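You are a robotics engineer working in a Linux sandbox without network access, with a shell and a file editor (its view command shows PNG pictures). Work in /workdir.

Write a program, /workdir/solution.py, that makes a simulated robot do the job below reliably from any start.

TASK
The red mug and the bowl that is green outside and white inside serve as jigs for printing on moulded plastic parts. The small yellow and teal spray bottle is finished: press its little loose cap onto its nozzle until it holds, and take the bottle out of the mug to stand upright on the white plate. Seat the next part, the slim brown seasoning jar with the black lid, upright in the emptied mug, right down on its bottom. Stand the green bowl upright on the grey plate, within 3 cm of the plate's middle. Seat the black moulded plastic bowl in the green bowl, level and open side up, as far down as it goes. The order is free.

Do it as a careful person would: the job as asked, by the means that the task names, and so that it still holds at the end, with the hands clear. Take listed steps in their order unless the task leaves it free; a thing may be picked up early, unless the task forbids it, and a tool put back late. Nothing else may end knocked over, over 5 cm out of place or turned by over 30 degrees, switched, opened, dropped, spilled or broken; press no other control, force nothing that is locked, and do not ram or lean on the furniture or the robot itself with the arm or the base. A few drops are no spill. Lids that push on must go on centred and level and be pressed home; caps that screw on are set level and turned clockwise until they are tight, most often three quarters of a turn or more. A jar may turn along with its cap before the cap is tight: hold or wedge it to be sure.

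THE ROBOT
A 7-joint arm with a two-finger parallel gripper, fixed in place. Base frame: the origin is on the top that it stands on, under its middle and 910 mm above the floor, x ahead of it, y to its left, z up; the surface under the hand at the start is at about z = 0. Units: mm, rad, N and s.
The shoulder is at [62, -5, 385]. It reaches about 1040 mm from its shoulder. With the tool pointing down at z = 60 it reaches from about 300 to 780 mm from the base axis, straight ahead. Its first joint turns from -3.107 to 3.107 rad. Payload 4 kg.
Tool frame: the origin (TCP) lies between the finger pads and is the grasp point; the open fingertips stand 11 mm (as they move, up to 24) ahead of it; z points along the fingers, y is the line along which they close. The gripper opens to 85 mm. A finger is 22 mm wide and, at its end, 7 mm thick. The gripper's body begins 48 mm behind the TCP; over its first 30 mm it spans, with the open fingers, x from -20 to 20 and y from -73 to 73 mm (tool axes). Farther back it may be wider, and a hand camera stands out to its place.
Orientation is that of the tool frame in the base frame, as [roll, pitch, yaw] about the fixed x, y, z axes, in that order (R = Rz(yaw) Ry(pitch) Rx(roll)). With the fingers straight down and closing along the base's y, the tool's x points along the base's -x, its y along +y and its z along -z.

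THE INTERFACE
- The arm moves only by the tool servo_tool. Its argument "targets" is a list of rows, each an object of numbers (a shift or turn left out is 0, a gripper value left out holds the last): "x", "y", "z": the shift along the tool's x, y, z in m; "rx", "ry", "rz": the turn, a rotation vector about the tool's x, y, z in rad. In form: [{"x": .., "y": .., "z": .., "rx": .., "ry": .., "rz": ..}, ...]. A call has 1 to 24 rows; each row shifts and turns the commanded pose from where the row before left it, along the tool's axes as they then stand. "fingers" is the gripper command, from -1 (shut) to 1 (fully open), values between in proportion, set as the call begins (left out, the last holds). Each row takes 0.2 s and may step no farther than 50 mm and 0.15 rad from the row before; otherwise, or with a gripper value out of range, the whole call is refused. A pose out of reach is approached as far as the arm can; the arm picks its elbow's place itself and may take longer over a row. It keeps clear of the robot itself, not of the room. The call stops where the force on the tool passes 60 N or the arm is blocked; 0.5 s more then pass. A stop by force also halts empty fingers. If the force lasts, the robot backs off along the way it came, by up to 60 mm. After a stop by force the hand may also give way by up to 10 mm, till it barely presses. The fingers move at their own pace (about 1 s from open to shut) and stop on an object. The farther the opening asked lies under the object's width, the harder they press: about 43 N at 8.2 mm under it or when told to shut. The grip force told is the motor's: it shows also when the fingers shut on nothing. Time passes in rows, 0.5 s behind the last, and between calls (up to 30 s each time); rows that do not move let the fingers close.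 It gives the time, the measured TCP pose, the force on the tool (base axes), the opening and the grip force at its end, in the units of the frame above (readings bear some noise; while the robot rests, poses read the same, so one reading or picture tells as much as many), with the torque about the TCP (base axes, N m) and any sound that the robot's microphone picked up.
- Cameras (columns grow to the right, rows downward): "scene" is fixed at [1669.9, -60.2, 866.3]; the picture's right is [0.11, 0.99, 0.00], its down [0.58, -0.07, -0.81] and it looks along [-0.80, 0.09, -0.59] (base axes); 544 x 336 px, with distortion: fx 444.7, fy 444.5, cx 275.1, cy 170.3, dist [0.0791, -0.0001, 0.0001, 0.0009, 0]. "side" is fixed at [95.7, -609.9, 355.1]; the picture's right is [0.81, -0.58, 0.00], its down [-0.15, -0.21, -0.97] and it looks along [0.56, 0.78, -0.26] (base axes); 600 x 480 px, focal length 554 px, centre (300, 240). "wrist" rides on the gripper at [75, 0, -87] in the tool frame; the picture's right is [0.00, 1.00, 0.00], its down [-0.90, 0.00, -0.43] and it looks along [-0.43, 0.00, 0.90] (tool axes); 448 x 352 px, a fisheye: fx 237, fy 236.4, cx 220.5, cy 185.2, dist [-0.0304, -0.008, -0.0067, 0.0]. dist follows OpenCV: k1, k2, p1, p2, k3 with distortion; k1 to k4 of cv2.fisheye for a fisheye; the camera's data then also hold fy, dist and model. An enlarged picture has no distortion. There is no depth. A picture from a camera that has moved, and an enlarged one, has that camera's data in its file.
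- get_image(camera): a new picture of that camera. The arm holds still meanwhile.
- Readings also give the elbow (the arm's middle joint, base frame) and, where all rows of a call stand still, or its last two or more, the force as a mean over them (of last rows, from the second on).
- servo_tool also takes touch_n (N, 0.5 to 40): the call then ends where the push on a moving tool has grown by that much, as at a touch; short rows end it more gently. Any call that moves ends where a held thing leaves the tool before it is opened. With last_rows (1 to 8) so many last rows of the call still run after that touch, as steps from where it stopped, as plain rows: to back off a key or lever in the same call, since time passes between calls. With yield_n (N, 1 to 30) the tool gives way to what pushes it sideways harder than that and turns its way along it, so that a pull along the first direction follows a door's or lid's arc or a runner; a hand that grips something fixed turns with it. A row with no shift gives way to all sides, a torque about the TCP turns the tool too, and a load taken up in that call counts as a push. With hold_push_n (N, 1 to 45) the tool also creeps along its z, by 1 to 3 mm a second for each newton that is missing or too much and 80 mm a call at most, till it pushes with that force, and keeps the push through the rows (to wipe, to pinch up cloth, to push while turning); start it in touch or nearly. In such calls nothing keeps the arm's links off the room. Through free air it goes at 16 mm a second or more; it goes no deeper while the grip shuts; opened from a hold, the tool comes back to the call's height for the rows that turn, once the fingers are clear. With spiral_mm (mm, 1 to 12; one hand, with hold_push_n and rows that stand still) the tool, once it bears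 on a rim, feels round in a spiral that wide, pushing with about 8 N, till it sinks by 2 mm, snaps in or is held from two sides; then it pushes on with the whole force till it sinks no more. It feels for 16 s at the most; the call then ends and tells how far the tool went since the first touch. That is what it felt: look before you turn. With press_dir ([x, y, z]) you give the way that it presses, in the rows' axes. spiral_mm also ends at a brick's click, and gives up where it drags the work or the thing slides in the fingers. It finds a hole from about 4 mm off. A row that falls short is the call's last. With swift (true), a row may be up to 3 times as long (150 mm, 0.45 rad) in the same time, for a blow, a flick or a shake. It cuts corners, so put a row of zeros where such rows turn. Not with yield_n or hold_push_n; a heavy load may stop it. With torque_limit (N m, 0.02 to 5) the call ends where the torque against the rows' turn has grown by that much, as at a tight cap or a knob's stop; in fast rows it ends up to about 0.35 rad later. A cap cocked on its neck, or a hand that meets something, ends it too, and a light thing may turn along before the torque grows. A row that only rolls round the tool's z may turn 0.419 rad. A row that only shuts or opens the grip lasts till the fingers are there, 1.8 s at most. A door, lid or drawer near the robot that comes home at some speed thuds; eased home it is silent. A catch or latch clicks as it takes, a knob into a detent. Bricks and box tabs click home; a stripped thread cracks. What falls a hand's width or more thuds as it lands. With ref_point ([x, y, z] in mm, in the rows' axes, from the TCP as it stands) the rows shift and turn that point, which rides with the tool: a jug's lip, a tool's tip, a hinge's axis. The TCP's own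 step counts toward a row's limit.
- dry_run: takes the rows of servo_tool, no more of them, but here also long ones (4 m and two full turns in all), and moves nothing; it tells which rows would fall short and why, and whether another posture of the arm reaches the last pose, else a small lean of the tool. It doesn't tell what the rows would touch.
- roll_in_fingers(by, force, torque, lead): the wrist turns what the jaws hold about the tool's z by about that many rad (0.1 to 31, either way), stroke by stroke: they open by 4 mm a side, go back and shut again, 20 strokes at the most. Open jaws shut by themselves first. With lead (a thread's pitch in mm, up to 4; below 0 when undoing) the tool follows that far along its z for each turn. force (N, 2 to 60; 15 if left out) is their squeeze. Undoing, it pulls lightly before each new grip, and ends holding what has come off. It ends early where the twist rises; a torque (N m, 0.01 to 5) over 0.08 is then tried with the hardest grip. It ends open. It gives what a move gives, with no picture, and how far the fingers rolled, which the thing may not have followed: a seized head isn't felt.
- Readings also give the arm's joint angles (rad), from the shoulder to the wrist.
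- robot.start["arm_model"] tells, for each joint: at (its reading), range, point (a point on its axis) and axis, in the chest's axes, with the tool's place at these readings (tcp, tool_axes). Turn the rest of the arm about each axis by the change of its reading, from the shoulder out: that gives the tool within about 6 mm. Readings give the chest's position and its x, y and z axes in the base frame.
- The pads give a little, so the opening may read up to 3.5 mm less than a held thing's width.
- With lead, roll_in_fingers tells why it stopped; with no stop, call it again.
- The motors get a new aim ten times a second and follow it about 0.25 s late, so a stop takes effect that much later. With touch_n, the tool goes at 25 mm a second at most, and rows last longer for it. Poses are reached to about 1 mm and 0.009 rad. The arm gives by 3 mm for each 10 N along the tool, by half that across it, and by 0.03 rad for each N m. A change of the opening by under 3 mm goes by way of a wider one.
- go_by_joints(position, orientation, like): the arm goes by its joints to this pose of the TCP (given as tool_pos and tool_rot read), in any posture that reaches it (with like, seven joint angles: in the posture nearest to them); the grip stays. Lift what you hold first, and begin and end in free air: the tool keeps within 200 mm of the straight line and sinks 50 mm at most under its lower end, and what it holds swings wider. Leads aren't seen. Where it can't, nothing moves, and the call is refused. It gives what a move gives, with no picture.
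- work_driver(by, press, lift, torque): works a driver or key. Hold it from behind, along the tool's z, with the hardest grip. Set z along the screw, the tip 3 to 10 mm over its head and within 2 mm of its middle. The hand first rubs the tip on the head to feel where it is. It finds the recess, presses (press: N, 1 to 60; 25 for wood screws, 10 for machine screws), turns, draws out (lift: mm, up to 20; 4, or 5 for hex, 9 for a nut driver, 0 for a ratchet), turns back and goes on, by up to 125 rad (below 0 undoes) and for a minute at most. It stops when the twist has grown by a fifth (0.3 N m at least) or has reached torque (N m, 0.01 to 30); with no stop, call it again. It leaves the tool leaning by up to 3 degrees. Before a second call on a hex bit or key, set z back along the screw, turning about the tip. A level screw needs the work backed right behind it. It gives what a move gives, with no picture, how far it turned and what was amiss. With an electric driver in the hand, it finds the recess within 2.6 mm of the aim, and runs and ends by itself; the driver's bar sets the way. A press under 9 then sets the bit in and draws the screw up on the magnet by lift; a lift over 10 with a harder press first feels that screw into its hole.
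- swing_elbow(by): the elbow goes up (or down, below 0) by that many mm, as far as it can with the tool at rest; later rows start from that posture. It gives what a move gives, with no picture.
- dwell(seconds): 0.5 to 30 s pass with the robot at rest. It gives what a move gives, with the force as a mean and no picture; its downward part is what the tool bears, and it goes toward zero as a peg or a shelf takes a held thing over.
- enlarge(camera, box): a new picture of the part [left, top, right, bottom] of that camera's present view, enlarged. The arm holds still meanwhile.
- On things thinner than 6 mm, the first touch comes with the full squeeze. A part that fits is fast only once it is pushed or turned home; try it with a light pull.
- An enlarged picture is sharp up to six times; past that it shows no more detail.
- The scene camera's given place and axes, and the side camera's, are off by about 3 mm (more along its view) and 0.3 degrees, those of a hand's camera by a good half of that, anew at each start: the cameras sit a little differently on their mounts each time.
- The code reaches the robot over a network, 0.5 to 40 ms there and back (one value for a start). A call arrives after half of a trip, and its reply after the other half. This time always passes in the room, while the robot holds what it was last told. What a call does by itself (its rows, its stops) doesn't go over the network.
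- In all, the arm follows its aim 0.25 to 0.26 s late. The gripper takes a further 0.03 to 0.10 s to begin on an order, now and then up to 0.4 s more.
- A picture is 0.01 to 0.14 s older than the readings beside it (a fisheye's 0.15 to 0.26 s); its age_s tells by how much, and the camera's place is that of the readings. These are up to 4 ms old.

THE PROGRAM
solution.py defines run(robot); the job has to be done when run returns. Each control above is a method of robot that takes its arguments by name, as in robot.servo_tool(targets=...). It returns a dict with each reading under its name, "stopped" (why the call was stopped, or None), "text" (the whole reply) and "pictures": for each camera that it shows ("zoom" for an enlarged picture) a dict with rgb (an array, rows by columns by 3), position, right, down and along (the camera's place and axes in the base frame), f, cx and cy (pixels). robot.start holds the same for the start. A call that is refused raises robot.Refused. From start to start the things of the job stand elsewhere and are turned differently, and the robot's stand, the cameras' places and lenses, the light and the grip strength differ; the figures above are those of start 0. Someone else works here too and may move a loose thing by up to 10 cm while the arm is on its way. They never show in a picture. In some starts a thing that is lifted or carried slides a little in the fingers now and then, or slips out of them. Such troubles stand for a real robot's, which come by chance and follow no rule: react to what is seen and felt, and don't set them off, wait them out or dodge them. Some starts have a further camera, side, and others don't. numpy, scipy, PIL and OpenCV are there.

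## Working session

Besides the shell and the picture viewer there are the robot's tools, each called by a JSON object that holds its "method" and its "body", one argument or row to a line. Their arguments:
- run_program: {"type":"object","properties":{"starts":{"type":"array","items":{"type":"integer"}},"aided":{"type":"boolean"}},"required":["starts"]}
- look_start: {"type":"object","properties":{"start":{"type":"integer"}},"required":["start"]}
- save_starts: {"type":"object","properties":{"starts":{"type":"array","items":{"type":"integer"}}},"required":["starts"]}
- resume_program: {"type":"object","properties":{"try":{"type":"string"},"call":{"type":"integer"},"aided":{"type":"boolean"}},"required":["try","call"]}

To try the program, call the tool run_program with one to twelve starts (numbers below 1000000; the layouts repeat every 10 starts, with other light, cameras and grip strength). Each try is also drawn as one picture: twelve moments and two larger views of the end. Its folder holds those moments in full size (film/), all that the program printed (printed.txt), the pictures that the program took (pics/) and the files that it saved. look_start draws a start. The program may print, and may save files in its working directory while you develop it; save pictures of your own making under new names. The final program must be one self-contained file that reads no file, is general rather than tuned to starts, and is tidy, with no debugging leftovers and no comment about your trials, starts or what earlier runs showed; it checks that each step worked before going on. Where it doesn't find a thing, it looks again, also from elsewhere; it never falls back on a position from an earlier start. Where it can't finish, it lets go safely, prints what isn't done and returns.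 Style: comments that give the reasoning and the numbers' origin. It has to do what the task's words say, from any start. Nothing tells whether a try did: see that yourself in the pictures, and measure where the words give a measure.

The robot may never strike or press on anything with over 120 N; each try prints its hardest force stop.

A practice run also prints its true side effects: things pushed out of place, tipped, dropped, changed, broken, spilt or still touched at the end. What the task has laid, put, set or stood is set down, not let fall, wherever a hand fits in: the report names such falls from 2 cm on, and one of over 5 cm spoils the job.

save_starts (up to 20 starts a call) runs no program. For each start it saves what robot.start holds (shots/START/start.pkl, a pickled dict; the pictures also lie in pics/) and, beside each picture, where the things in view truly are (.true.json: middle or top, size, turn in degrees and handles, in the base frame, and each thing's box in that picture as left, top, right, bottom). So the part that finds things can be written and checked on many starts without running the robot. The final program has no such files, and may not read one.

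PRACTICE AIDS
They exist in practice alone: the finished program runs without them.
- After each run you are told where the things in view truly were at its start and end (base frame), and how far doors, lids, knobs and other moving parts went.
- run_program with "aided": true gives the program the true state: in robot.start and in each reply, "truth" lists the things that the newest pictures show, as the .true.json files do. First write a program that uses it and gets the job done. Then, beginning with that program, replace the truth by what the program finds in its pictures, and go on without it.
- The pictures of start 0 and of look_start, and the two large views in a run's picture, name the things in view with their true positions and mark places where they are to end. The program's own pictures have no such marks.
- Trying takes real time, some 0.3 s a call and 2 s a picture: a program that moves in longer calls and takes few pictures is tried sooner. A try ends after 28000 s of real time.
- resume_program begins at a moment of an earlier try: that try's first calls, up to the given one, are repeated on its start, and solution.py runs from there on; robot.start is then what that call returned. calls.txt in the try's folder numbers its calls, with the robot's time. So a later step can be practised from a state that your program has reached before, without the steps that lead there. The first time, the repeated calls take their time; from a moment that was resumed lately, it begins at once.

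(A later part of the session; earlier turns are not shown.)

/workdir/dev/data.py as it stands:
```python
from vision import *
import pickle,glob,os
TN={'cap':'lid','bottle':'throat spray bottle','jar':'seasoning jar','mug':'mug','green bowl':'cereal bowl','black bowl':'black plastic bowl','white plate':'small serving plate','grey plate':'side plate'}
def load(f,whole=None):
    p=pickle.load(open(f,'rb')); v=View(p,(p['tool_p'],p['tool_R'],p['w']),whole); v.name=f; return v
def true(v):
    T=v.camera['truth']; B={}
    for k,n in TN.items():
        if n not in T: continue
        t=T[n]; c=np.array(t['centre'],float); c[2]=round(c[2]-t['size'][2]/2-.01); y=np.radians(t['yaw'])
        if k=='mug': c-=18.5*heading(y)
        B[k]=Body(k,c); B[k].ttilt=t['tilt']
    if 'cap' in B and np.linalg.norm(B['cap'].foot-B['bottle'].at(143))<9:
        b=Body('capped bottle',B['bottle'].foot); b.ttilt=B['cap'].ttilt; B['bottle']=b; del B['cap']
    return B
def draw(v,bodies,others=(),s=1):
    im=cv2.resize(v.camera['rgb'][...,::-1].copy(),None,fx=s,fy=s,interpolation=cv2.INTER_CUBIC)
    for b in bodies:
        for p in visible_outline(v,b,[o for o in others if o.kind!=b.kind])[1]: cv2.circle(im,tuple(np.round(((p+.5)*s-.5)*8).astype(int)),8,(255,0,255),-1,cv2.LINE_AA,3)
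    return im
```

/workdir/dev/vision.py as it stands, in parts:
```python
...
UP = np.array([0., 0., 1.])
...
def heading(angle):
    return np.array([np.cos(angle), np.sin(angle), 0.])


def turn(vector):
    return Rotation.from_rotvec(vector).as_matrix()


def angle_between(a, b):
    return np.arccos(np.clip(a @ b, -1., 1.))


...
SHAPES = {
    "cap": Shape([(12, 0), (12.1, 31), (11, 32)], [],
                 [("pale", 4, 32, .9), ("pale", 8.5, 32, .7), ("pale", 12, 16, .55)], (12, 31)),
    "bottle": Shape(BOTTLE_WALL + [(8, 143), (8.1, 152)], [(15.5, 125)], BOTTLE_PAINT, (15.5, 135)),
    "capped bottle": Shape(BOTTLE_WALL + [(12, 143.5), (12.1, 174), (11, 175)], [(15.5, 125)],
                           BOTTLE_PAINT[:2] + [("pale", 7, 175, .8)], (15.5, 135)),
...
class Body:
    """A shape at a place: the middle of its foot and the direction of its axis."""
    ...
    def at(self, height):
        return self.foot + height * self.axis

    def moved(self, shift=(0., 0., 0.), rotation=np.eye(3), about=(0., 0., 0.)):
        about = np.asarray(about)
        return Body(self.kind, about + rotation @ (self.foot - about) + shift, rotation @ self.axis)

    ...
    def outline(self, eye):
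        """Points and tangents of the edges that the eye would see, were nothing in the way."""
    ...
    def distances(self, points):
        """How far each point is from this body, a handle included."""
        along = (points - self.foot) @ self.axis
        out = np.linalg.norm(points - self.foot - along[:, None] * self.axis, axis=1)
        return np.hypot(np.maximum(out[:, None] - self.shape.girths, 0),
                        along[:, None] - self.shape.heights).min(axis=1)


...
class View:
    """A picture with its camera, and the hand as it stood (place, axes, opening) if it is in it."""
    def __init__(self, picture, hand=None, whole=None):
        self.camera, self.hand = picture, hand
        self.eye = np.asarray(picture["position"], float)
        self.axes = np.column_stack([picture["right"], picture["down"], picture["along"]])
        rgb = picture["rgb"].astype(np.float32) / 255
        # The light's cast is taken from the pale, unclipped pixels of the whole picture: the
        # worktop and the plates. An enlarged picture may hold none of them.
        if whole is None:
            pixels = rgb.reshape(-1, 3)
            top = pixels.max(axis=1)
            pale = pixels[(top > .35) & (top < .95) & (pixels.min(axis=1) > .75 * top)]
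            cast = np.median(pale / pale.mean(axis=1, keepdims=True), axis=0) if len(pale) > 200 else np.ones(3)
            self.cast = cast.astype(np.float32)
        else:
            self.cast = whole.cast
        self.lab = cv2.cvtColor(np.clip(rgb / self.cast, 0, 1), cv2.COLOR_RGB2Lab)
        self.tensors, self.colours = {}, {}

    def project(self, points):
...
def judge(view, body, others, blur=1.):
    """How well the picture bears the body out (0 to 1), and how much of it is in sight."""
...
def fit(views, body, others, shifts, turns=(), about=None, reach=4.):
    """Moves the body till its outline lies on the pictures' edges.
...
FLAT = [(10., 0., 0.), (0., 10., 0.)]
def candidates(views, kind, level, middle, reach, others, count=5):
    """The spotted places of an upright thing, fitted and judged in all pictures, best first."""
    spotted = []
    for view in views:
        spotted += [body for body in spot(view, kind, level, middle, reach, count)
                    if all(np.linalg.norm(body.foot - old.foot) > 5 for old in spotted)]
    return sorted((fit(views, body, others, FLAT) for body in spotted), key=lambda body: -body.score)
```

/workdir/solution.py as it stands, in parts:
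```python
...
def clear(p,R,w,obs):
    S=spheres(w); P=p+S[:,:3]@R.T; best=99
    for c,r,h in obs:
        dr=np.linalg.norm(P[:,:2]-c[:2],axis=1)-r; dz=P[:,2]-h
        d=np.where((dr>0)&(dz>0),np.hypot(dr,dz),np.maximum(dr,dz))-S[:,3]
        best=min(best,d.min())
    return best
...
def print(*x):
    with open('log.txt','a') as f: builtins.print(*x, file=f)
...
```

```bash
cd /workdir/dev && cat > job.py <<'E'


# ---------------------------------------------------------------------------
# The arm
# ---------------------------------------------------------------------------

class Trouble(Exception):
    """A step did not go as planned; the text says how."""


def bearing_of(vector):
    return np.arctan2(vector[1], vector[0])


def pointing_down(bearing, lean=0.):
    """Tool axes with the hand camera toward the bearing and the fingers down, or leaning that way."""
    x = heading(bearing)
    return np.column_stack([x, np.cross(x, UP), -UP]) @ turn((0, lean, 0))


def blend(first, last, part):
    """Tool axes part of the way from first to last. The camera swings round by the far side,
    because the last joint has its stop where the camera faces the robot."""
    bearings = [bearing_of(axes[:, 0]) for axes in (first, last)]
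    leans = [Rotation.from_matrix(pointing_down(bearing).T @ axes).as_rotvec()
             for bearing, axes in zip(bearings, (first, last))]
    return pointing_down(np.interp(part, (0, 1), bearings)) @ turn(leans[0] + part * (leans[1] - leans[0]))


class Arm:
    """The robot's controls in terms of poses in the base frame."""

    def __init__(self, robot):
        self.robot = robot
        self.note(robot.start)

    def note(self, reply):
        self.reply = reply
        self.place = np.array(reply["tool_pos"], float)
        self.axes = Rotation.from_euler("xyz", reply["tool_rot"]).as_matrix()
        self.opening = reply["gripper_width"]

    def unfold(self):
        """Takes the posture with the elbow up and the wrist's rolls at zero, high over the table:
        from there the hand can turn far either way."""
        orientation = Rotation.from_matrix(pointing_down(0.)).as_euler("xyz")
        self.note(self.robot.go_by_joints(position=[560, 0, 330], orientation=orientation.tolist(),
                                          like=[0, .6, 0, 1.3, 0, 1.24, 0]))

    def stroke(self, place, axes, pace=35., touch=None):
        """Goes straight to the pose at pace mm a row. Tells whether a touch (N) ended the way."""
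        gripping = self.reply["grasp_force"] > 5 and self.opening > 1.5
        first, shift = self.axes, place - self.place
        twist = Rotation.from_matrix(first.T @ axes).magnitude()
        twist += abs(bearing_of(axes[:, 0]) - bearing_of(first[:, 0])) * (twist > 2)
        count = int(max(np.linalg.norm(shift) / pace, twist / .11)) + 1
        poses = [blend(first, axes, part) for part in np.linspace(0, 1, count + 1)]
        rows = [dict(zip(("x", "y", "z", "rx", "ry", "rz"), map(float, (
            *(shift @ old / count / 1000), *Rotation.from_matrix(old.T @ new).as_rotvec()))))
            for old, new in zip(poses, poses[1:])]
        for i in range(0, count, 24):
            self.note(self.robot.servo_tool(targets=rows[i:i + 24], **({"touch_n": touch} if touch else {})))
            if gripping and self.opening <= 1.5:
                raise Trouble("the thing left the fingers")
            if self.reply["stopped"] and not touch:
                raise Trouble("the arm stopped: " + self.reply["stopped"])
            if self.reply["stopped"]:
                return True
        if np.linalg.norm(self.place - place) > 25:
            raise Trouble("the arm fell short")
        return False

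    def move(self, place, axes=None, within=None):
        """Goes to the pose through free air. Friction in the joints leaves the tool a little off,
        so for close work the rest is made up until it is within that many mm."""
        axes = self.axes if axes is None else axes
        self.stroke(place, axes)
        for _ in range(6 if within else 0):
            askew = Rotation.from_matrix(self.axes.T @ axes).magnitude()
            if np.linalg.norm(self.place - place) < within and askew < .01:
                break
            self.stroke(place, axes)

    def lower(self, depth, touch, pace=2.):
        """Goes down till it touches. The stop comes 0.25 s late and the arm gives 3 mm for 10 N,
        so the overshoot is about 4 N for each mm of pace."""
        return self.stroke(self.place - depth * UP, self.axes, pace, touch)

    def fingers(self, opening):
        self.note(self.robot.servo_tool(targets=[{}], fingers=float(np.clip(opening / 42.5 - 1, -1, 1))))

    def borne(self):
        """The weight that the tool bears, as a mean over a second."""
        self.note(self.robot.dwell(seconds=1.))
        return -self.reply["ft_force"][2]

    def look(self, *bodies):
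        """A picture from the hand, and a second, enlarged one of the given bodies if that adds detail."""
        # The picture is up to 0.26 s older than the pose that comes with it, so the arm rests first.
        self.note(self.robot.dwell(seconds=.5))
        hand = self.place, self.axes, self.opening
        whole = View(self.robot.get_image(camera="wrist")["pictures"]["wrist"], hand)
        if not bodies:
            return [whole]
        pixels = whole.project(np.vstack([body.outline(whole.eye)[0] for body in bodies]))
        middle = (pixels.min(axis=0) + pixels.max(axis=0)) / 2
        # Enlarging is sharp up to six times, which is a box of 76 px; past half the picture it gains little.
        half = max(38, np.ptp(pixels, axis=0).max() / 2 + 12)
        if half > 110 or (middle < half).any() or (middle + half > whole.lab.shape[1::-1]).any():
            return [whole]
        box = [int(round(edge)) for edge in (*(middle - half), *(middle + half))]
        return [whole, View(self.robot.enlarge(camera="wrist", box=box)["pictures"]["zoom"], hand, whole)]


# ---------------------------------------------------------------------------
# Choosing grips and ways
# ---------------------------------------------------------------------------

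class Grip:
    """How a thing is held; mm and rad.

    The point at (radius, height) of the thing lies on the tool's axis, ahead of the TCP by
    ahead. lean is that of the wall between the pads. The fingers come at opening, and shut
    they should read within widths.
    """

    def __init__(self, radius, height, ahead, lean, opening, widths):
        self.radius, self.height, self.ahead, self.lean = radius, height, ahead, lean
        self.opening, self.widths = opening, widths

    def pose(self, body, out, side, pitch):
        """The tool's pose with the pads closing along the radial direction out, pitched about that."""
        z = -np.cos(self.lean) * body.axis - np.sin(self.lean) * out
        y = side * (np.cos(self.lean) * out - np.sin(self.lean) * body.axis)
        axes = np.column_stack([np.cross(y, z), y, z]) @ turn((0, pitch, 0))
        return body.at(self.height) + self.radius * out - self.ahead * axes[:, 2], axes


GRIPS = {
    # The fingertips end 10 mm above the cap's open end, clear of the bottle's collar.
    "cap": Grip(0, 21, 12, 0., 50, (21, 27)),
    # Only the collar stands out of the mug far enough; the fingertips stay 5 mm above the shoulder.
    "bottle": Grip(0, 134, 19, 0., 58, (27, 34)),
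    # By the lid, so that the fingertips end above the mug's rim. The flip lid's tab adds 4 mm to the
    # width; a pad on it could lift the lid, so such a grip does not pass.
    "jar": Grip(0, 112, 5, 0., 85, (53, 58.3)),
    # The bowls are wider than the gripper and are pinched at the rim.
    "green bowl": Grip(73, 54.5, 12, .26, 36, (6, 15)),
    # 15 mm deep: seated, this rim stands only 19 mm above the green one.
    "black bowl": Grip(71.5, 52, 16.5, .32, 30, (2, 8)),
}
GRIPS["capped bottle"] = GRIPS["bottle"]

# How far above its holder's foot a thing's foot lies when it is seated there.
SEATS = {
    "cap": {"bottle": 143.},
    "bottle": {"mug": 7., "white plate": 6.},
    "capped bottle": {"mug": 7., "white plate": 6.},
    "jar": {"mug": 7.},
    "green bowl": {"grey plate": 6.},
    "black bowl": {"green bowl": 28.5},
}

SHOULDER = np.array([60., 0., 385.])
CRUISE = 215.  # the empty hand crosses at this height, its fingertips above the capped bottle (183 mm)
STAND_OFF = 60.  # this far back from any grip the fingertips are clear of the thing


def spare_reach(place, axes):
    """By the arm's model the wrist lies 309.5 mm behind the TCP, and 735 mm from the shoulder at most."""
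    return 735 - np.linalg.norm(place - 309.5 * axes[:, 2] - SHOULDER)


def hand_balls(place, axes, opening):
    """Middles and radii of balls that cover the fingers, their linkage, the camera and the wrist."""
    half = opening / 2
    balls = [(0, 0, -75, 26), (0, 0, -110, 40), (83, 0, -104, 22), (-41, 0, -107, 24), (0, 0, -160, 48),
             (0, 0, -220, 48)]
    for side in (-1, 1):
        balls += [(0, side * (half + 4), 12, 11), (0, side * (half + 7), -10, 13), (0, side * (half + 18), -38, 16),
                  (0, side * (half / 2 + 38), -60, 18), (0, side * 58, -82, 18)]
    balls = np.array(balls, float)
    return place + balls[:, :3] @ axes.T, balls[:, 3]


def awkwardness(place, axes, opening, obstacles, swing):
    """The cost of working at a pose: 0 is ideal, over 100 is not to be tried.

    swing is the camera's best bearing, counted from straight away from the robot.
    """
    middles, radii = hand_balls(place, axes, opening)
    gaps = np.array([(body.distances(middles) - radii).min() for body in obstacles] + [99.])
    hover = place - STAND_OFF * axes[:, 2]
    reach = min(spare_reach(place, axes), spare_reach(place + 115 * UP, axes),
                spare_reach(np.append(hover[:2], CRUISE), axes))
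    bearing = bearing_of(axes[:, 0]) - bearing_of(place - SHOULDER)
    barred = gaps.min() < 3 or reach < 3 or abs(bearing) > 2.45 or (middles[:, 2] - radii).min() < 2
    return np.maximum(25 - gaps, 0).sum() + max(20 - reach, 0) + 5 * abs(bearing - swing) + 100 * barred


# ---------------------------------------------------------------------------
# The job
# ---------------------------------------------------------------------------

# Where the hand looks from, as (TCP, bearing, lean): far and near first, then from the sides.
OUTLOOKS = [[((700, 100, 300), .15, .35), ((520, 80, 330), .15, .2)],
            [((660, -110, 300), -.2, .3), ((620, 210, 300), .3, .3), ((420, -20, 330), 0., .1)]]
FOUND = .55  # true things score 0.6 and more, other round things in a kitchen up to 0.5
STILL_THERE = .3  # where a thing was last seen, nothing else comes near this score


class Job:
    def __init__(self, robot):
        self.arm = Arm(robot)
        self.things = {}  # what stands about, by kind
        self.held = None  # the body in the fingers, in tool axes
        self.origin = None  # where that was taken from
        self.swing = 0.
        self.bottle = "bottle"

    # -- Knowing where things are --

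    def carried(self):
        return self.held.moved(self.arm.place, self.arm.axes)

    def others(self, *kinds):
        standing = [body for kind, body in self.things.items() if kind not in kinds]
        return standing + ([self.carried()] if self.held else [])

    def holder_of(self, body):
        """The thing that this body stands in or on, if any."""
        for kind in SEATS.get(body.kind, ()):
            holder = self.things.get(kind)
            if holder and np.linalg.norm((body.foot - holder.foot)[:2]) < .5 * holder.shape.radius:
                return holder
        return None

    def rested(self, body):
        """The body upright on what lies under it; one picture tells its height poorly."""
        holder = self.holder_of(body)
        level = holder.foot[2] + SEATS[body.kind][holder.kind] if holder else 0.
        return Body(body.kind, np.append(body.foot[:2], level))

    def recognise(self, kind, views):
        """The thing where it was last seen, measured anew, or None."""
        body = fit(views, self.rested(self.things[kind]), self.others(kind), FLAT, reach=7.)
        return body if body.score > STILL_THERE else None

    def search(self, kind, views, middle, reach):
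        """The best match for the thing within reach of the middle, or None."""
        levels = {0.} | {height + (self.things[holder].foot[2] if holder in self.things else 0.)
                         for holder, height in SEATS.get(kind, {}).items()}
        others = self.others(kind)
        found = [body for level in levels for body in candidates(views[:1] if views[-1].enlarged else views, kind,
                                                                 level, middle, reach, others)]
        for body in sorted(found, key=lambda body: -body.score):
            holder = self.holder_of(body)
            # No thing stands inside another, unless that is its holder or what it holds.
            free = all(other.distances(body.at(body.shape.height / 2)[None])[0] > 4 for other in others
                       if other is not holder and kind not in SEATS.get(other.kind, ()) and other.kind != "mug")
            if body.score > FOUND and free:
                return body
        return None

    def survey(self, kinds):
        """Finds the things from high up. What is not found is sought from other places too."""
        views = []
        for outlooks in OUTLOOKS:
            for place, bearing, lean in outlooks:
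                self.travel(np.array(place, float), pointing_down(bearing, lean))
                views += self.arm.look()
            missing = []
            for kind in kinds:
                body = kind in self.things and self.recognise(kind, views)
                body = body or self.search(kind, views, (620., 80.), 460.)
                if body:
                    self.things[kind] = body
                else:
                    missing.append(kind)
            if not missing:
                break
            kinds = missing
        for kind in missing:
            self.things.pop(kind, None)

    def locate(self, kind, views):
        """Measures a thing anew and tells how far it is from where it was thought to be."""
        old = self.things[kind]
        # Someone may have moved it by up to 10 cm.
        body = self.recognise(kind, views) or self.search(kind, views, old.foot, 125.)
        if body is None:
            raise Trouble("the %s is not where it was" % kind)
        self.things[kind] = body
        return np.linalg.norm((body.foot - old.foot)[:2])

    def notice_changes(self, views, *busy):
        """Follows up the other things in plain sight, so that the ways keep clear of them."""
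        for kind, old in list(self.things.items()):
            if kind not in busy and judge(views[0], old, self.others(kind))[1] > .7:
                if not self.recognise(kind, views[:1]):
                    self.things[kind] = self.search(kind, views[:1], old.foot, 125.) or old

    def measure_held(self, views):
        """Measures how the thing sits in the fingers. It may have slid along the pads or swung
        about the line between them; they keep it from the other ways."""
        x, y, z = self.arm.axes.T
        pads = self.arm.place + GRIPS[self.held.kind].ahead * z
        fits = [fit(views, self.carried().moved(slide), [], [4 * x, y, 4 * z], [.02 * x, .06 * y, .02 * z], pads)
                for slide in (0 * x, 7 * x, -7 * x, 7 * z, -7 * z)]
        body = max(fits, key=lambda body: body.score)
        if body.score > STILL_THERE:
            self.held = body.moved(-self.arm.place).moved(rotation=self.arm.axes.T)

    # -- Moving --

    def travel(self, place, axes):
        """Goes up, across and down to the pose, no higher than it takes to pass over all things."""
        arm = self.arm
        height = min(arm.place[2], place[2]) if self.held else CRUISE
        for part in np.linspace(0, 1, 30):
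            point = np.append((arm.place + part * (place - arm.place))[:2], 0.)
            turned = blend(arm.axes, axes, part)
            middles, radii = hand_balls(point, turned, arm.opening)
            lows = middles[:, 2] - radii
            if self.held:
                load = self.held.moved(point, turned)
                ends = np.array([load.foot, load.at(load.shape.height)])
                middles, radii = np.vstack([middles, ends]), np.append(radii, [load.shape.radius] * 2)
                lows = np.append(lows, ends[:, 2] - load.shape.radius * np.sin(load.tilt))
                height = max(height, 35 - lows.min())
            for body in self.things.values():
                near = np.linalg.norm((middles - body.foot)[:, :2], axis=1) < radii + body.shape.girths.max() + 20
                if near.any():
                    height = max(height, body.at(body.shape.height)[2] + 15 - lows[near].min())
        if arm.place[2] < height - 3:
            arm.move(np.append(arm.place[:2], height))
        arm.move(np.append(place[:2], max(height, place[2])), axes)
        if place[2] < height - 3:
            arm.move(place, axes)

    def obstacles(self, body):
        """The things that the hand must keep clear of while it works at this body."""
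        holder = self.holder_of(body)
        return [other for other in self.things.values() if other.kind != body.kind and other is not holder]

    def best_grip(self, body, side, pitch, shunned=None):
        """The cheapest radial direction for a grip of that style on the body, with its cost."""
        grip, obstacles = GRIPS[body.kind], self.obstacles(body)
        swing = -side * np.pi / 2 if grip.radius else 0.
        options = []
        for angle in np.radians(np.arange(0, 360, 10)):
            out = heading(angle)
            cost = awkwardness(*grip.pose(body, out, side, pitch), grip.opening, obstacles, swing)
            options.append((cost + (0 if shunned is None else 60 * abs(out @ shunned)), angle))
        return min(options)

    def plan_grip(self, body, goal, shunned):
        """The grip that is easiest both where the body stands and at its goal."""
        options = []
        for side in (-1, 1) if GRIPS[body.kind].radius else (1,):
            for pitch in (0., .2, -.2, .4, -.4, .6, -.6):
                (here, angle), (there, _) = self.best_grip(body, side, pitch, shunned), self.best_grip(goal, side, pitch)
                options.append((here + there + 40 * abs(pitch) + 1000 * (max(here, there) > 100), angle, side, pitch))
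        cost, angle, side, pitch = min(options)
        if cost > 1000:
            raise Trouble("the hand cannot get at the %s" % body.kind)
        return heading(angle), side, pitch

    def seat(self, kind, holder):
        """The thing as it would stand in the middle of its holder."""
        return Body(kind, self.things[holder].foot + SEATS[kind][holder] * UP)

    def approach(self, kind, style):
        """Brings the open fingers round the thing, with a look from high up, from close by and at
        the end. Gives False, with the hand clear, if the thing has been moved meanwhile."""
        arm, grip = self.arm, GRIPS[kind]
        place, axes = grip.pose(self.things[kind], *style)
        hover = place - STAND_OFF * axes[:, 2]
        self.travel(np.append(hover[:2], max(hover[2], CRUISE)), axes)
        arm.fingers(grip.opening)
        views = arm.look()
        self.notice_changes(views, kind)
        if self.locate(kind, views) > 20:
            return False
        arm.move(grip.pose(self.things[kind], *style)[0] - STAND_OFF * axes[:, 2], axes)
        if self.locate(kind, arm.look(self.things[kind])) > 10:
            return False
        place = grip.pose(self.things[kind], *style)[0]
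        arm.move(place - STAND_OFF * axes[:, 2], axes, within=1.5)
        if not arm.stroke(place, axes, 5., touch=6):
            body = self.recognise(kind, arm.look())
            if body and np.linalg.norm(body.foot - self.things[kind].foot) < 6:
                arm.move(place, axes, within=1.)
                return True
        arm.move(place - STAND_OFF * axes[:, 2], axes)
        return False

    def pick(self, kind, holder):
        """Grips the thing in a way that also suits setting it into the holder."""
        arm, grip = self.arm, GRIPS[kind]
        shunned = None
        for _ in range(5):
            style = self.plan_grip(self.things[kind], self.seat(kind, holder), shunned)
            if not self.approach(kind, style):
                continue
            arm.fingers(0)
            if grip.widths[0] <= arm.opening <= grip.widths[1]:
                self.origin = self.things.pop(kind)
                self.held = self.origin.moved(-arm.place).moved(rotation=arm.axes.T)
                self.swing = -style[1] * np.pi / 2 if grip.radius else 0.
                return
            shunned = style[0]
            self.let_go(grip)
        raise Trouble("no sound grip on the %s" % kind)

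    def let_go(self, grip):
        """Opens in two stages, so that the thing is free before the fingers go fast, and backs off."""
        arm = self.arm
        arm.fingers(min(arm.opening + 8, grip.opening))
        arm.fingers(grip.opening)
        self.held = None
        arm.move(arm.place - STAND_OFF * arm.axes[:, 2])

    def upright_at(self, foot, axes):
        """The tool's pose, near these axes, that stands the held thing upright with its foot there."""
        axis = axes @ self.held.axis
        hinge = np.cross(axis, UP)
        axes = turn(hinge * angle_between(axis, UP) / (np.linalg.norm(hinge) + 1e-12)) @ axes
        return foot - axes @ self.held.foot, axes

    def plan_setting(self, goal):
        """The easiest turn of the hand, about the vertical, for standing the held thing at its goal."""
        obstacles, opening = self.obstacles(goal), GRIPS[goal.kind].opening
        poses = [self.upright_at(goal.foot, turn(angle * UP) @ self.arm.axes)
                 for angle in np.radians(np.arange(0, 360, 10))]
        costs = [awkwardness(place, axes, opening, obstacles, self.swing) for place, axes in poses]
        if min(costs) > 100:
            raise Trouble("no room for the hand where the %s is to go" % goal.kind)
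        return poses[int(np.argmin(costs))][1]

    def bring_over(self, holder, gap):
        """Brings the held thing upright over its holder, that gap above its top. Both are measured
        there, last thing, since one may have slid and the other may have been moved."""
        arm, kind = self.arm, self.held.kind
        # A wide thing hides its holder, which is therefore measured from one side first.
        aside = min(2.4 * self.held.shape.radius, 130.) if self.held.shape.radius > 25 else 0.
        for _ in range(4):
            axes = self.plan_setting(self.seat(kind, holder))
            lift = self.things[holder].shape.height + gap
            place, axes = self.upright_at(self.things[holder].at(lift), axes)
            if aside:
                self.travel(place - aside * heading(bearing_of(axes[:, 0])) + 20 * UP, axes)
                views = arm.look(self.things[holder])
                self.notice_changes(views, holder)
                self.measure_held(views)
                if self.locate(holder, views) > 20:
                    continue
            self.travel(*self.upright_at(self.things[holder].at(lift), axes))
            above = arm.look(self.things[holder], self.carried())
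            self.measure_held(above)
            if not aside:
                if self.locate(holder, above) < 8:
                    return
            else:
                body = self.recognise(holder, above)
                if body and np.linalg.norm(body.foot - self.things[holder].foot) < 7:
                    return
        raise Trouble("the %s does not stay in one place" % holder)

    def set_down(self, foot, entry):
        """Lowers the held thing from entry mm above its place until it stands, and lets go there."""
        arm, kind = self.arm, self.held.kind
        arm.move(*self.upright_at(foot + entry * UP, arm.axes), within=.8)
        blocked = entry > 12 and arm.lower(entry - 10, 4, 5.)
        # The place is known to a few mm in height; the last of the way is felt.
        if not blocked and not arm.lower(24, 4, 1.5):
            raise Trouble("the %s meets no ground" % kind)
        body = self.carried()
        if body.foot[2] > foot[2] + 9:
            arm.move(arm.place + (entry + foot[2] - body.foot[2]) * UP)
            return False
        self.things[kind] = self.rested(body)
        self.let_go(GRIPS[kind])
        return True

    # -- The steps --

    def transfer(self, kind, holder):
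        """Takes a thing and seats it in the middle of its holder."""
        self.pick(kind, holder)
        for _ in range(3):
            self.bring_over(holder, 18.)
            if self.set_down(self.seat(kind, holder).foot, self.things[holder].shape.height + 10 - SEATS[kind][holder]):
                self.locate(kind, self.arm.look())
                return
        raise Trouble("the %s does not go down into the %s" % (kind, holder))

    def feel_onto_nozzle(self):
        """Lowers the held cap over the nozzle, where it has about 1 mm of play. If its edge lands on
        the nozzle, the places a millimetre round are tried."""
        arm = self.arm
        tip = self.things["bottle"].at(SHAPES["bottle"].height)
        for offset in [np.zeros(3)] + [1.1 * heading(angle) for angle in np.radians([0, 180, 60, 240, 120, 300])]:
            arm.move(*self.upright_at(tip + offset + 4 * UP, arm.axes), within=.3)
            arm.lower(18, 3, 1.)
            if self.carried().foot[2] < tip[2] - 3.5:
                return True
            arm.move(arm.place + 4 * UP)
        return False

    def cap_bottle(self):
        """Presses the cap onto the nozzle, and tries it with a light pull."""
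        arm = self.arm
        self.pick("cap", "bottle")
        for push in (20, 28, 36):
            # From 35 mm above, the camera sees the whole nozzle past the cap.
            self.bring_over("bottle", 35.)
            unloaded = arm.borne()
            if not self.feel_onto_nozzle():
                continue
            arm.lower(20, push, 1.)
            # A cap that holds takes the bottle (2 N) up with it.
            arm.move(arm.place + 6 * UP)
            if arm.borne() - unloaded > 1.:
                arm.lower(14, 4, 1.)
                self.let_go(GRIPS["cap"])
                self.bottle = "capped bottle"
                self.things[self.bottle] = Body(self.bottle, self.things.pop("bottle").foot)
                return
        raise Trouble("the cap does not hold on the nozzle")

    def run(self):
        self.arm.unfold()
        self.survey(["white plate", "grey plate", "green bowl", "black bowl", "bottle", "mug", "jar", "cap"])
        self.cap_bottle()
        self.transfer(self.bottle, "white plate")
        self.transfer("green bowl", "grey plate")
        self.transfer("black bowl", "green bowl")
        self.transfer("jar", "mug")
        self.survey([self.bottle])


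def run(robot):
    Job(robot).run()
E
sed -i 's/        self.camera, self.hand = picture, hand$/        self.camera, self.hand, self.enlarged = picture, hand, whole is not None/' vision.py
cat > debug.py <<'E'


# ---- development harness (not part of the final program) ----
import builtins, pickle, time, traceback, functools
np.set_printoptions(precision=1, suppress=True, linewidth=220)
_TN = {'cap': 'lid', 'bottle': 'throat spray bottle', 'capped bottle': 'throat spray bottle', 'jar': 'seasoning jar', 'mug': 'mug', 'green bowl': 'cereal bowl', 'black bowl': 'black plastic bowl', 'white plate': 'small serving plate', 'grey plate': 'side plate'}
_T = {}; _D = [0]; _N = [0]; _J = [None]; _REC = []
def _log(*x):
    with open(globals().get('_LOG', 'log.txt'), 'a') as f: builtins.print('%3d ' % _N[0] + '  ' * _D[0] + ' '.join(str(i) for i in x), file=f)
def _true(kind):
    t = _T.get(_TN[kind])
    if not t: return None
    c = np.array(t['centre'], float); y = np.radians(t['yaw'])
    if kind == 'mug': c -= 18.5 * heading(y)
    return c, t['size'][2] / 2, t['tilt']
def _desc(b):
    if not isinstance(b, Body): return repr(np.round(b, 2) if isinstance(b, (float, np.ndarray)) else b)
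    s = '<%s %s tilt %.1f sc %.2f' % (b.kind, b.foot, np.degrees(b.tilt), b.score); t = _true(b.kind)
    if t: s += ' ERR %s ttilt %s' % (b.at(t[1]) - t[0], t[2])
    return s + '>'
class _Robot:
    def __init__(s, r): s.r = r; s.start = r.start; s.Refused = r.Refused; s.take('start', {}, r.start)
    def take(s, name, kw, rep):
        _REC.append((name, kw, {k: ({c: {a: b for a, b in p.items() if a != 'rgb'} for c, p in v.items()} if k == 'pictures' else v) for k, v in rep.items()}))
        t = rep.get('truth')
        if t is not None:
            for x in (t.get('things', t) if isinstance(t, dict) else t):
                if x['name'] == 'lid' and x['centre'][1] > 480: continue
                o = _T.get(x['name']); j = _J[0]; h = j and j.held and _TN[j.held.kind]
                if o and 'centre' in x and x['name'] != h and 'flip' not in x['name'] and not (x['name'] == 'lid' and h == _TN['bottle']) and np.linalg.norm(np.subtract(o['centre'], x['centre'])) > 3.5:
                    _log('!!! MOVED', x['name'], o['centre'], x['centre'], x.get('tilt'))
                _T[x['name']] = x
    def __getattr__(s, name):
        def call(**kw):
            rep = getattr(s.r, name)(**kw); _N[0] += 1; s.take(name, kw, rep)
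            if name == 'servo_tool' or name == 'dwell' and kw['seconds'] > .6:
                heard = [l for l in rep['text'].split('\n') if l.startswith('heard')]
                _log('.', name[:5], len(kw.get('targets', [])), {k: round(v, 2) for k, v in kw.items() if k != 'targets'} or '', np.array(rep['tool_pos']), 'F', rep['ft_force'], 'T', rep['torque'], 'w', rep['gripper_width'], (rep['stopped'] or '')[:60], heard or '')
            return rep
        return call
def _wrap(cls, name, after=None):
    fn = getattr(cls, name)
    @functools.wraps(fn)
    def w(self, *a, **k):
        args = [_desc(x) for x in a if not (isinstance(x, list) and x and isinstance(x[0], View)) and not (isinstance(x, np.ndarray) and x.ndim == 2) and not isinstance(x, (Grip, tuple))]
        if after is None: _log(name, *args)
        _D[0] += 1
        try: r = fn(self, *a, **k)
        except Exception as e:
            _D[0] -= 1; _log(name, 'RAISES', repr(e)); raise
        _D[0] -= 1
        if after is not None: _log(name, *args, '->', after(self, r, *a))
        elif r is not None: _log(name, '->', _desc(r))
        return r
    setattr(cls, name, w)
for _n in ('survey', 'approach', 'pick', 'bring_over', 'set_down', 'transfer', 'feel_onto_nozzle', 'cap_bottle', 'recover', 'faults', 'put_back'):
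    if hasattr(Job, _n): _wrap(Job, _n)
for _n in ('recognise', 'search', 'inspect'):
    if hasattr(Job, _n): _wrap(Job, _n, lambda s, r, *a: _desc(r))
_wrap(Job, 'measure_held', lambda s, r, *a: '%s inhand %s axis %s' % (_desc(s.carried()), s.held.foot, np.degrees(s.held.axis[:2])))
_wrap(Job, 'plan_grip', lambda s, r, *a: str(r))
def run(robot):
    _T.clear(); _REC.clear(); _N[0] = 0; _D[0] = 0; t = time.process_time()
    job = _J[0] = Job(_Robot(robot))
    try: job.run()
    except Exception: _log(traceback.format_exc()); builtins.print('EXC', traceback.format_exc()[-300:])
    _log('END cpu %.0f' % (time.process_time() - t), [(k, _true(k)) for k in _TN if _true(k)])
    if '_LOG' not in globals(): pickle.dump(_REC, open('rec.pkl', 'wb'))
E
cat > build.sh <<'E'
#!/bin/sh
cd /workdir/dev
if [ "$1" = debug ]; then cat vision.py job.py debug.py > ../solution.py; else cat vision.py job.py > ../solution.py; fi
cat vision.py job.py > prog.py
python3 -m py_compile ../solution.py
E
chmod +x build.sh && ./build.sh debug && cat > t4.py <<'E'
from prog import *
import json,glob,time
from data import TN
np.set_printoptions(precision=2,suppress=True)
class R: start=dict(tool_pos=[0,0,0],tool_rot=[0,0,0],gripper_width=85)
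for s in range(10):
    T={}
    for f in glob.glob('../shots/%d/pics/*.true.json'%s):
        j=json.load(open(f)); j=j.get('things',j) if isinstance(j,dict) else j
        for t in j:
            if not(t['name']=='lid' and t['centre'][1]>480): T[t['name']]=t
    J=Job(R)
    for k,n in TN.items():
        if n in T: J.things[k]=Body(k,T[n]['centre'][:2]+[7*(k=='bottle')])
    J.things['mug']=Body('mug',J.things['bottle'].foot*[1,1,0]); J.things['cap']=Body('cap',J.things['mug'].foot+[-10,120,0])
    out=[]; t=time.time()
    for k,h in (('cap','bottle'),('bottle','white plate'),('green bowl','grey plate'),('black bowl','green bowl'),('jar','mug')):
        b=J.things[k]; g=J.seat(k,h); o,side,p=J.plan_grip(b,g,None); c1,a1=J.best_grip(b,side,p); c2,a2=J.best_grip(g,side,p)
        out.append('%s s%d p%.1f %d/%d c%.0f/%.0f'%(k[:5],side,p,np.degrees(a1),np.degrees(a2),c1,c2)); J.things[k]=g
        if k=='cap': del J.things[k]
    print(s,' | '.join(out),'%.1fs'%(time.time()-t))
E
python3 t4.py
```

```text
0 cap s1 p0.0 20/260 c15/0 | bottl s1 p0.0 260/260 c0/0 | green s-1 p0.0 190/140 c0/4 | black s-1 p0.0 200/140 c0/4 | jar s1 p0.0 280/260 c0/0 1.5s
1 cap s1 p0.0 350/270 c8/0 | bottl s1 p0.0 270/270 c0/0 | green s-1 p0.0 190/140 c0/4 | black s-1 p0.0 190/140 c1/4 | jar s1 p0.0 290/270 c0/0 1.6s
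2 cap s1 p0.0 350/270 c8/0 | bottl s1 p0.0 270/270 c0/0 | green s-1 p0.0 190/150 c0/11 | black s-1 p0.0 180/150 c2/5 | jar s1 p0.0 290/270 c0/0 1.8s
3 cap s1 p0.0 350/260 c8/0 | bottl s1 p0.0 260/270 c0/0 | green s-1 p0.0 190/130 c0/4 | black s1 p0.0 230/130 c3/4 | jar s1 p0.0 290/260 c0/0 1.7s
4 cap s1 p0.0 350/270 c7/0 | bottl s1 p0.0 270/270 c0/0 | green s1 p0.0 200/140 c0/4 | black s1 p0.0 200/140 c1/4 | jar s1 p0.0 290/270 c0/0 1.5s
5 cap s1 p0.0 350/270 c8/0 | bottl s1 p0.0 270/270 c0/0 | green s-1 p0.0 190/140 c0/4 | black s1 p0.0 210/140 c0/4 | jar s1 p0.0 300/270 c0/0 1.6s
6 cap s1 p0.0 350/270 c8/0 | bottl s1 p0.0 270/270 c0/0 | green s-1 p0.2 190/140 c0/4 | black s1 p0.0 210/150 c1/5 | jar s1 p0.0 300/270 c0/0 1.6s
7 cap s1 p0.0 350/270 c8/0 | bottl s1 p0.0 270/280 c0/0 | green s-1 p0.0 190/140 c0/4 | black s-1 p0.0 230/140 c2/4 | jar s1 p0.0 300/270 c0/0 1.6s
8 cap s1 p0.0 350/270 c8/0 | bottl s1 p0.0 270/270 c0/0 | green s-1 p0.0 190/140 c0/4 | black s-1 p0.0 200/140 c1/4 | jar s1 p0.0 290/270 c0/0 1.7s
9 cap s1 p0.0 350/270 c8/0 | bottl s1 p0.0 270/270 c0/0 | green s1 p0.0 200/150 c1/11 | black s-1 p0.0 180/150 c2/5 | jar s1 p0.0 290/270 c0/0 1.7s
```

```bash
cd /workdir/dev && python3 - <<'E'
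s=open('job.py').read()
s=s.replace('''        self.robot = robot
        self.note(robot.start)
''','''        self.robot, self.loaded = robot, False
        self.note(robot.start)
''')
s=s.replace('''        self.opening = reply["gripper_width"]

''','''        self.opening = reply["gripper_width"]
        # The thinnest thing, the black bowl's wall, reads 3 mm.
        if self.loaded and self.opening < 1.5:
            self.loaded = False
            raise Trouble("the thing left the fingers")

''')
s=s.replace('''        gripping = self.reply["grasp_force"] > 5 and self.opening > 1.5
''','')
s=s.replace('''            if gripping and self.opening <= 1.5:
                raise Trouble("the thing left the fingers")
''','')
s=s.replace('''    def fingers(self, opening):
        self.note(self.robot.servo_tool(targets=[{}], fingers=float(np.clip(opening / 42.5 - 1, -1, 1))))
''','''    def fingers(self, opening):
        self.loaded = False
        self.note(self.robot.servo_tool(targets=[{}], fingers=float(np.clip(opening / 42.5 - 1, -1, 1))))
        self.loaded = opening == 0 and self.opening > 1.5
''')
s=s.replace('''    return np.maximum(25 - gaps, 0).sum() + max(20 - reach, 0) + 5 * abs(bearing - swing) + 100 * barred
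''','''    twist = 5 * abs(bearing - swing) + 15 * max(abs(bearing) - np.pi / 2, 0)
    return np.maximum(25 - gaps, 0).sum() + max(20 - reach, 0) + twist + 100 * barred
''')
s=s.replace('''                self.travel(place - aside * heading(bearing_of(axes[:, 0])) + 20 * UP, axes)
''','''                spots = [place - back * heading(bearing_of(axes[:, 0])) + 20 * UP for back in np.linspace(aside, 0, 6)]
                self.travel(next((spot for spot in spots if spare_reach(spot, axes) > 5), place), axes)
''')
open('job.py','w').write(s)
E
./build.sh debug; python3 t4.py | cut -c1-170
```

```text
0 cap s1 p0.0 20/260 c19/0 | bottl s1 p0.0 260/260 c0/0 | green s-1 p0.0 190/140 c0/4 | black s-1 p0.0 200/140 c0/4 | jar s1 p0.0 280/260 c0/0 2.2s
1 cap s1 p0.0 350/270 c8/0 | bottl s1 p0.0 270/270 c0/0 | green s-1 p0.0 190/140 c0/4 | black s-1 p0.0 190/140 c1/4 | jar s1 p0.0 290/270 c0/0 1.6s
2 cap s1 p0.0 350/270 c8/0 | bottl s1 p0.0 270/270 c0/0 | green s-1 p0.0 190/150 c0/11 | black s-1 p0.0 180/150 c2/5 | jar s1 p0.0 290/270 c0/0 1.8s
3 cap s1 p0.0 350/260 c8/0 | bottl s1 p0.0 260/270 c0/0 | green s-1 p0.0 190/130 c0/4 | black s1 p0.0 230/220 c3/4 | jar s1 p0.0 290/260 c0/0 1.9s
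4 cap s1 p0.0 350/270 c7/0 | bottl s1 p0.0 270/270 c0/0 | green s-1 p0.0 190/140 c0/4 | black s-1 p0.0 200/140 c1/4 | jar s1 p0.0 290/270 c0/0 1.7s
5 cap s1 p0.0 350/270 c8/0 | bottl s1 p0.0 270/270 c0/0 | green s-1 p0.0 190/140 c0/4 | black s-1 p0.0 210/140 c2/4 | jar s1 p0.0 300/270 c0/0 1.6s
6 cap s1 p0.0 350/270 c8/0 | bottl s1 p0.0 270/270 c0/0 | green s-1 p0.2 190/140 c0/4 | black s-1 p0.0 150/150 c5/5 | jar s1 p0.0 300/270 c0/0 1.6s
7 cap s1 p0.0 350/270 c8/0 | bottl s1 p0.0 270/280 c0/0 | green s-1 p0.0 190/140 c0/4 | black s-1 p0.0 180/140 c2/4 | jar s1 p0.0 300/270 c0/0 1.7s
8 cap s1 p0.0 350/270 c8/0 | bottl s1 p0.0 270/270 c0/0 | green s-1 p0.0 190/140 c0/4 | black s-1 p0.0 200/140 c1/4 | jar s1 p0.0 290/270 c0/0 1.7s
9 cap s1 p0.0 350/270 c8/0 | bottl s1 p0.0 270/270 c0/0 | green s-1 p0.0 200/150 c3/11 | black s-1 p0.0 180/150 c2/5 | jar s1 p0.0 290/270 c0/0 1.9s
```

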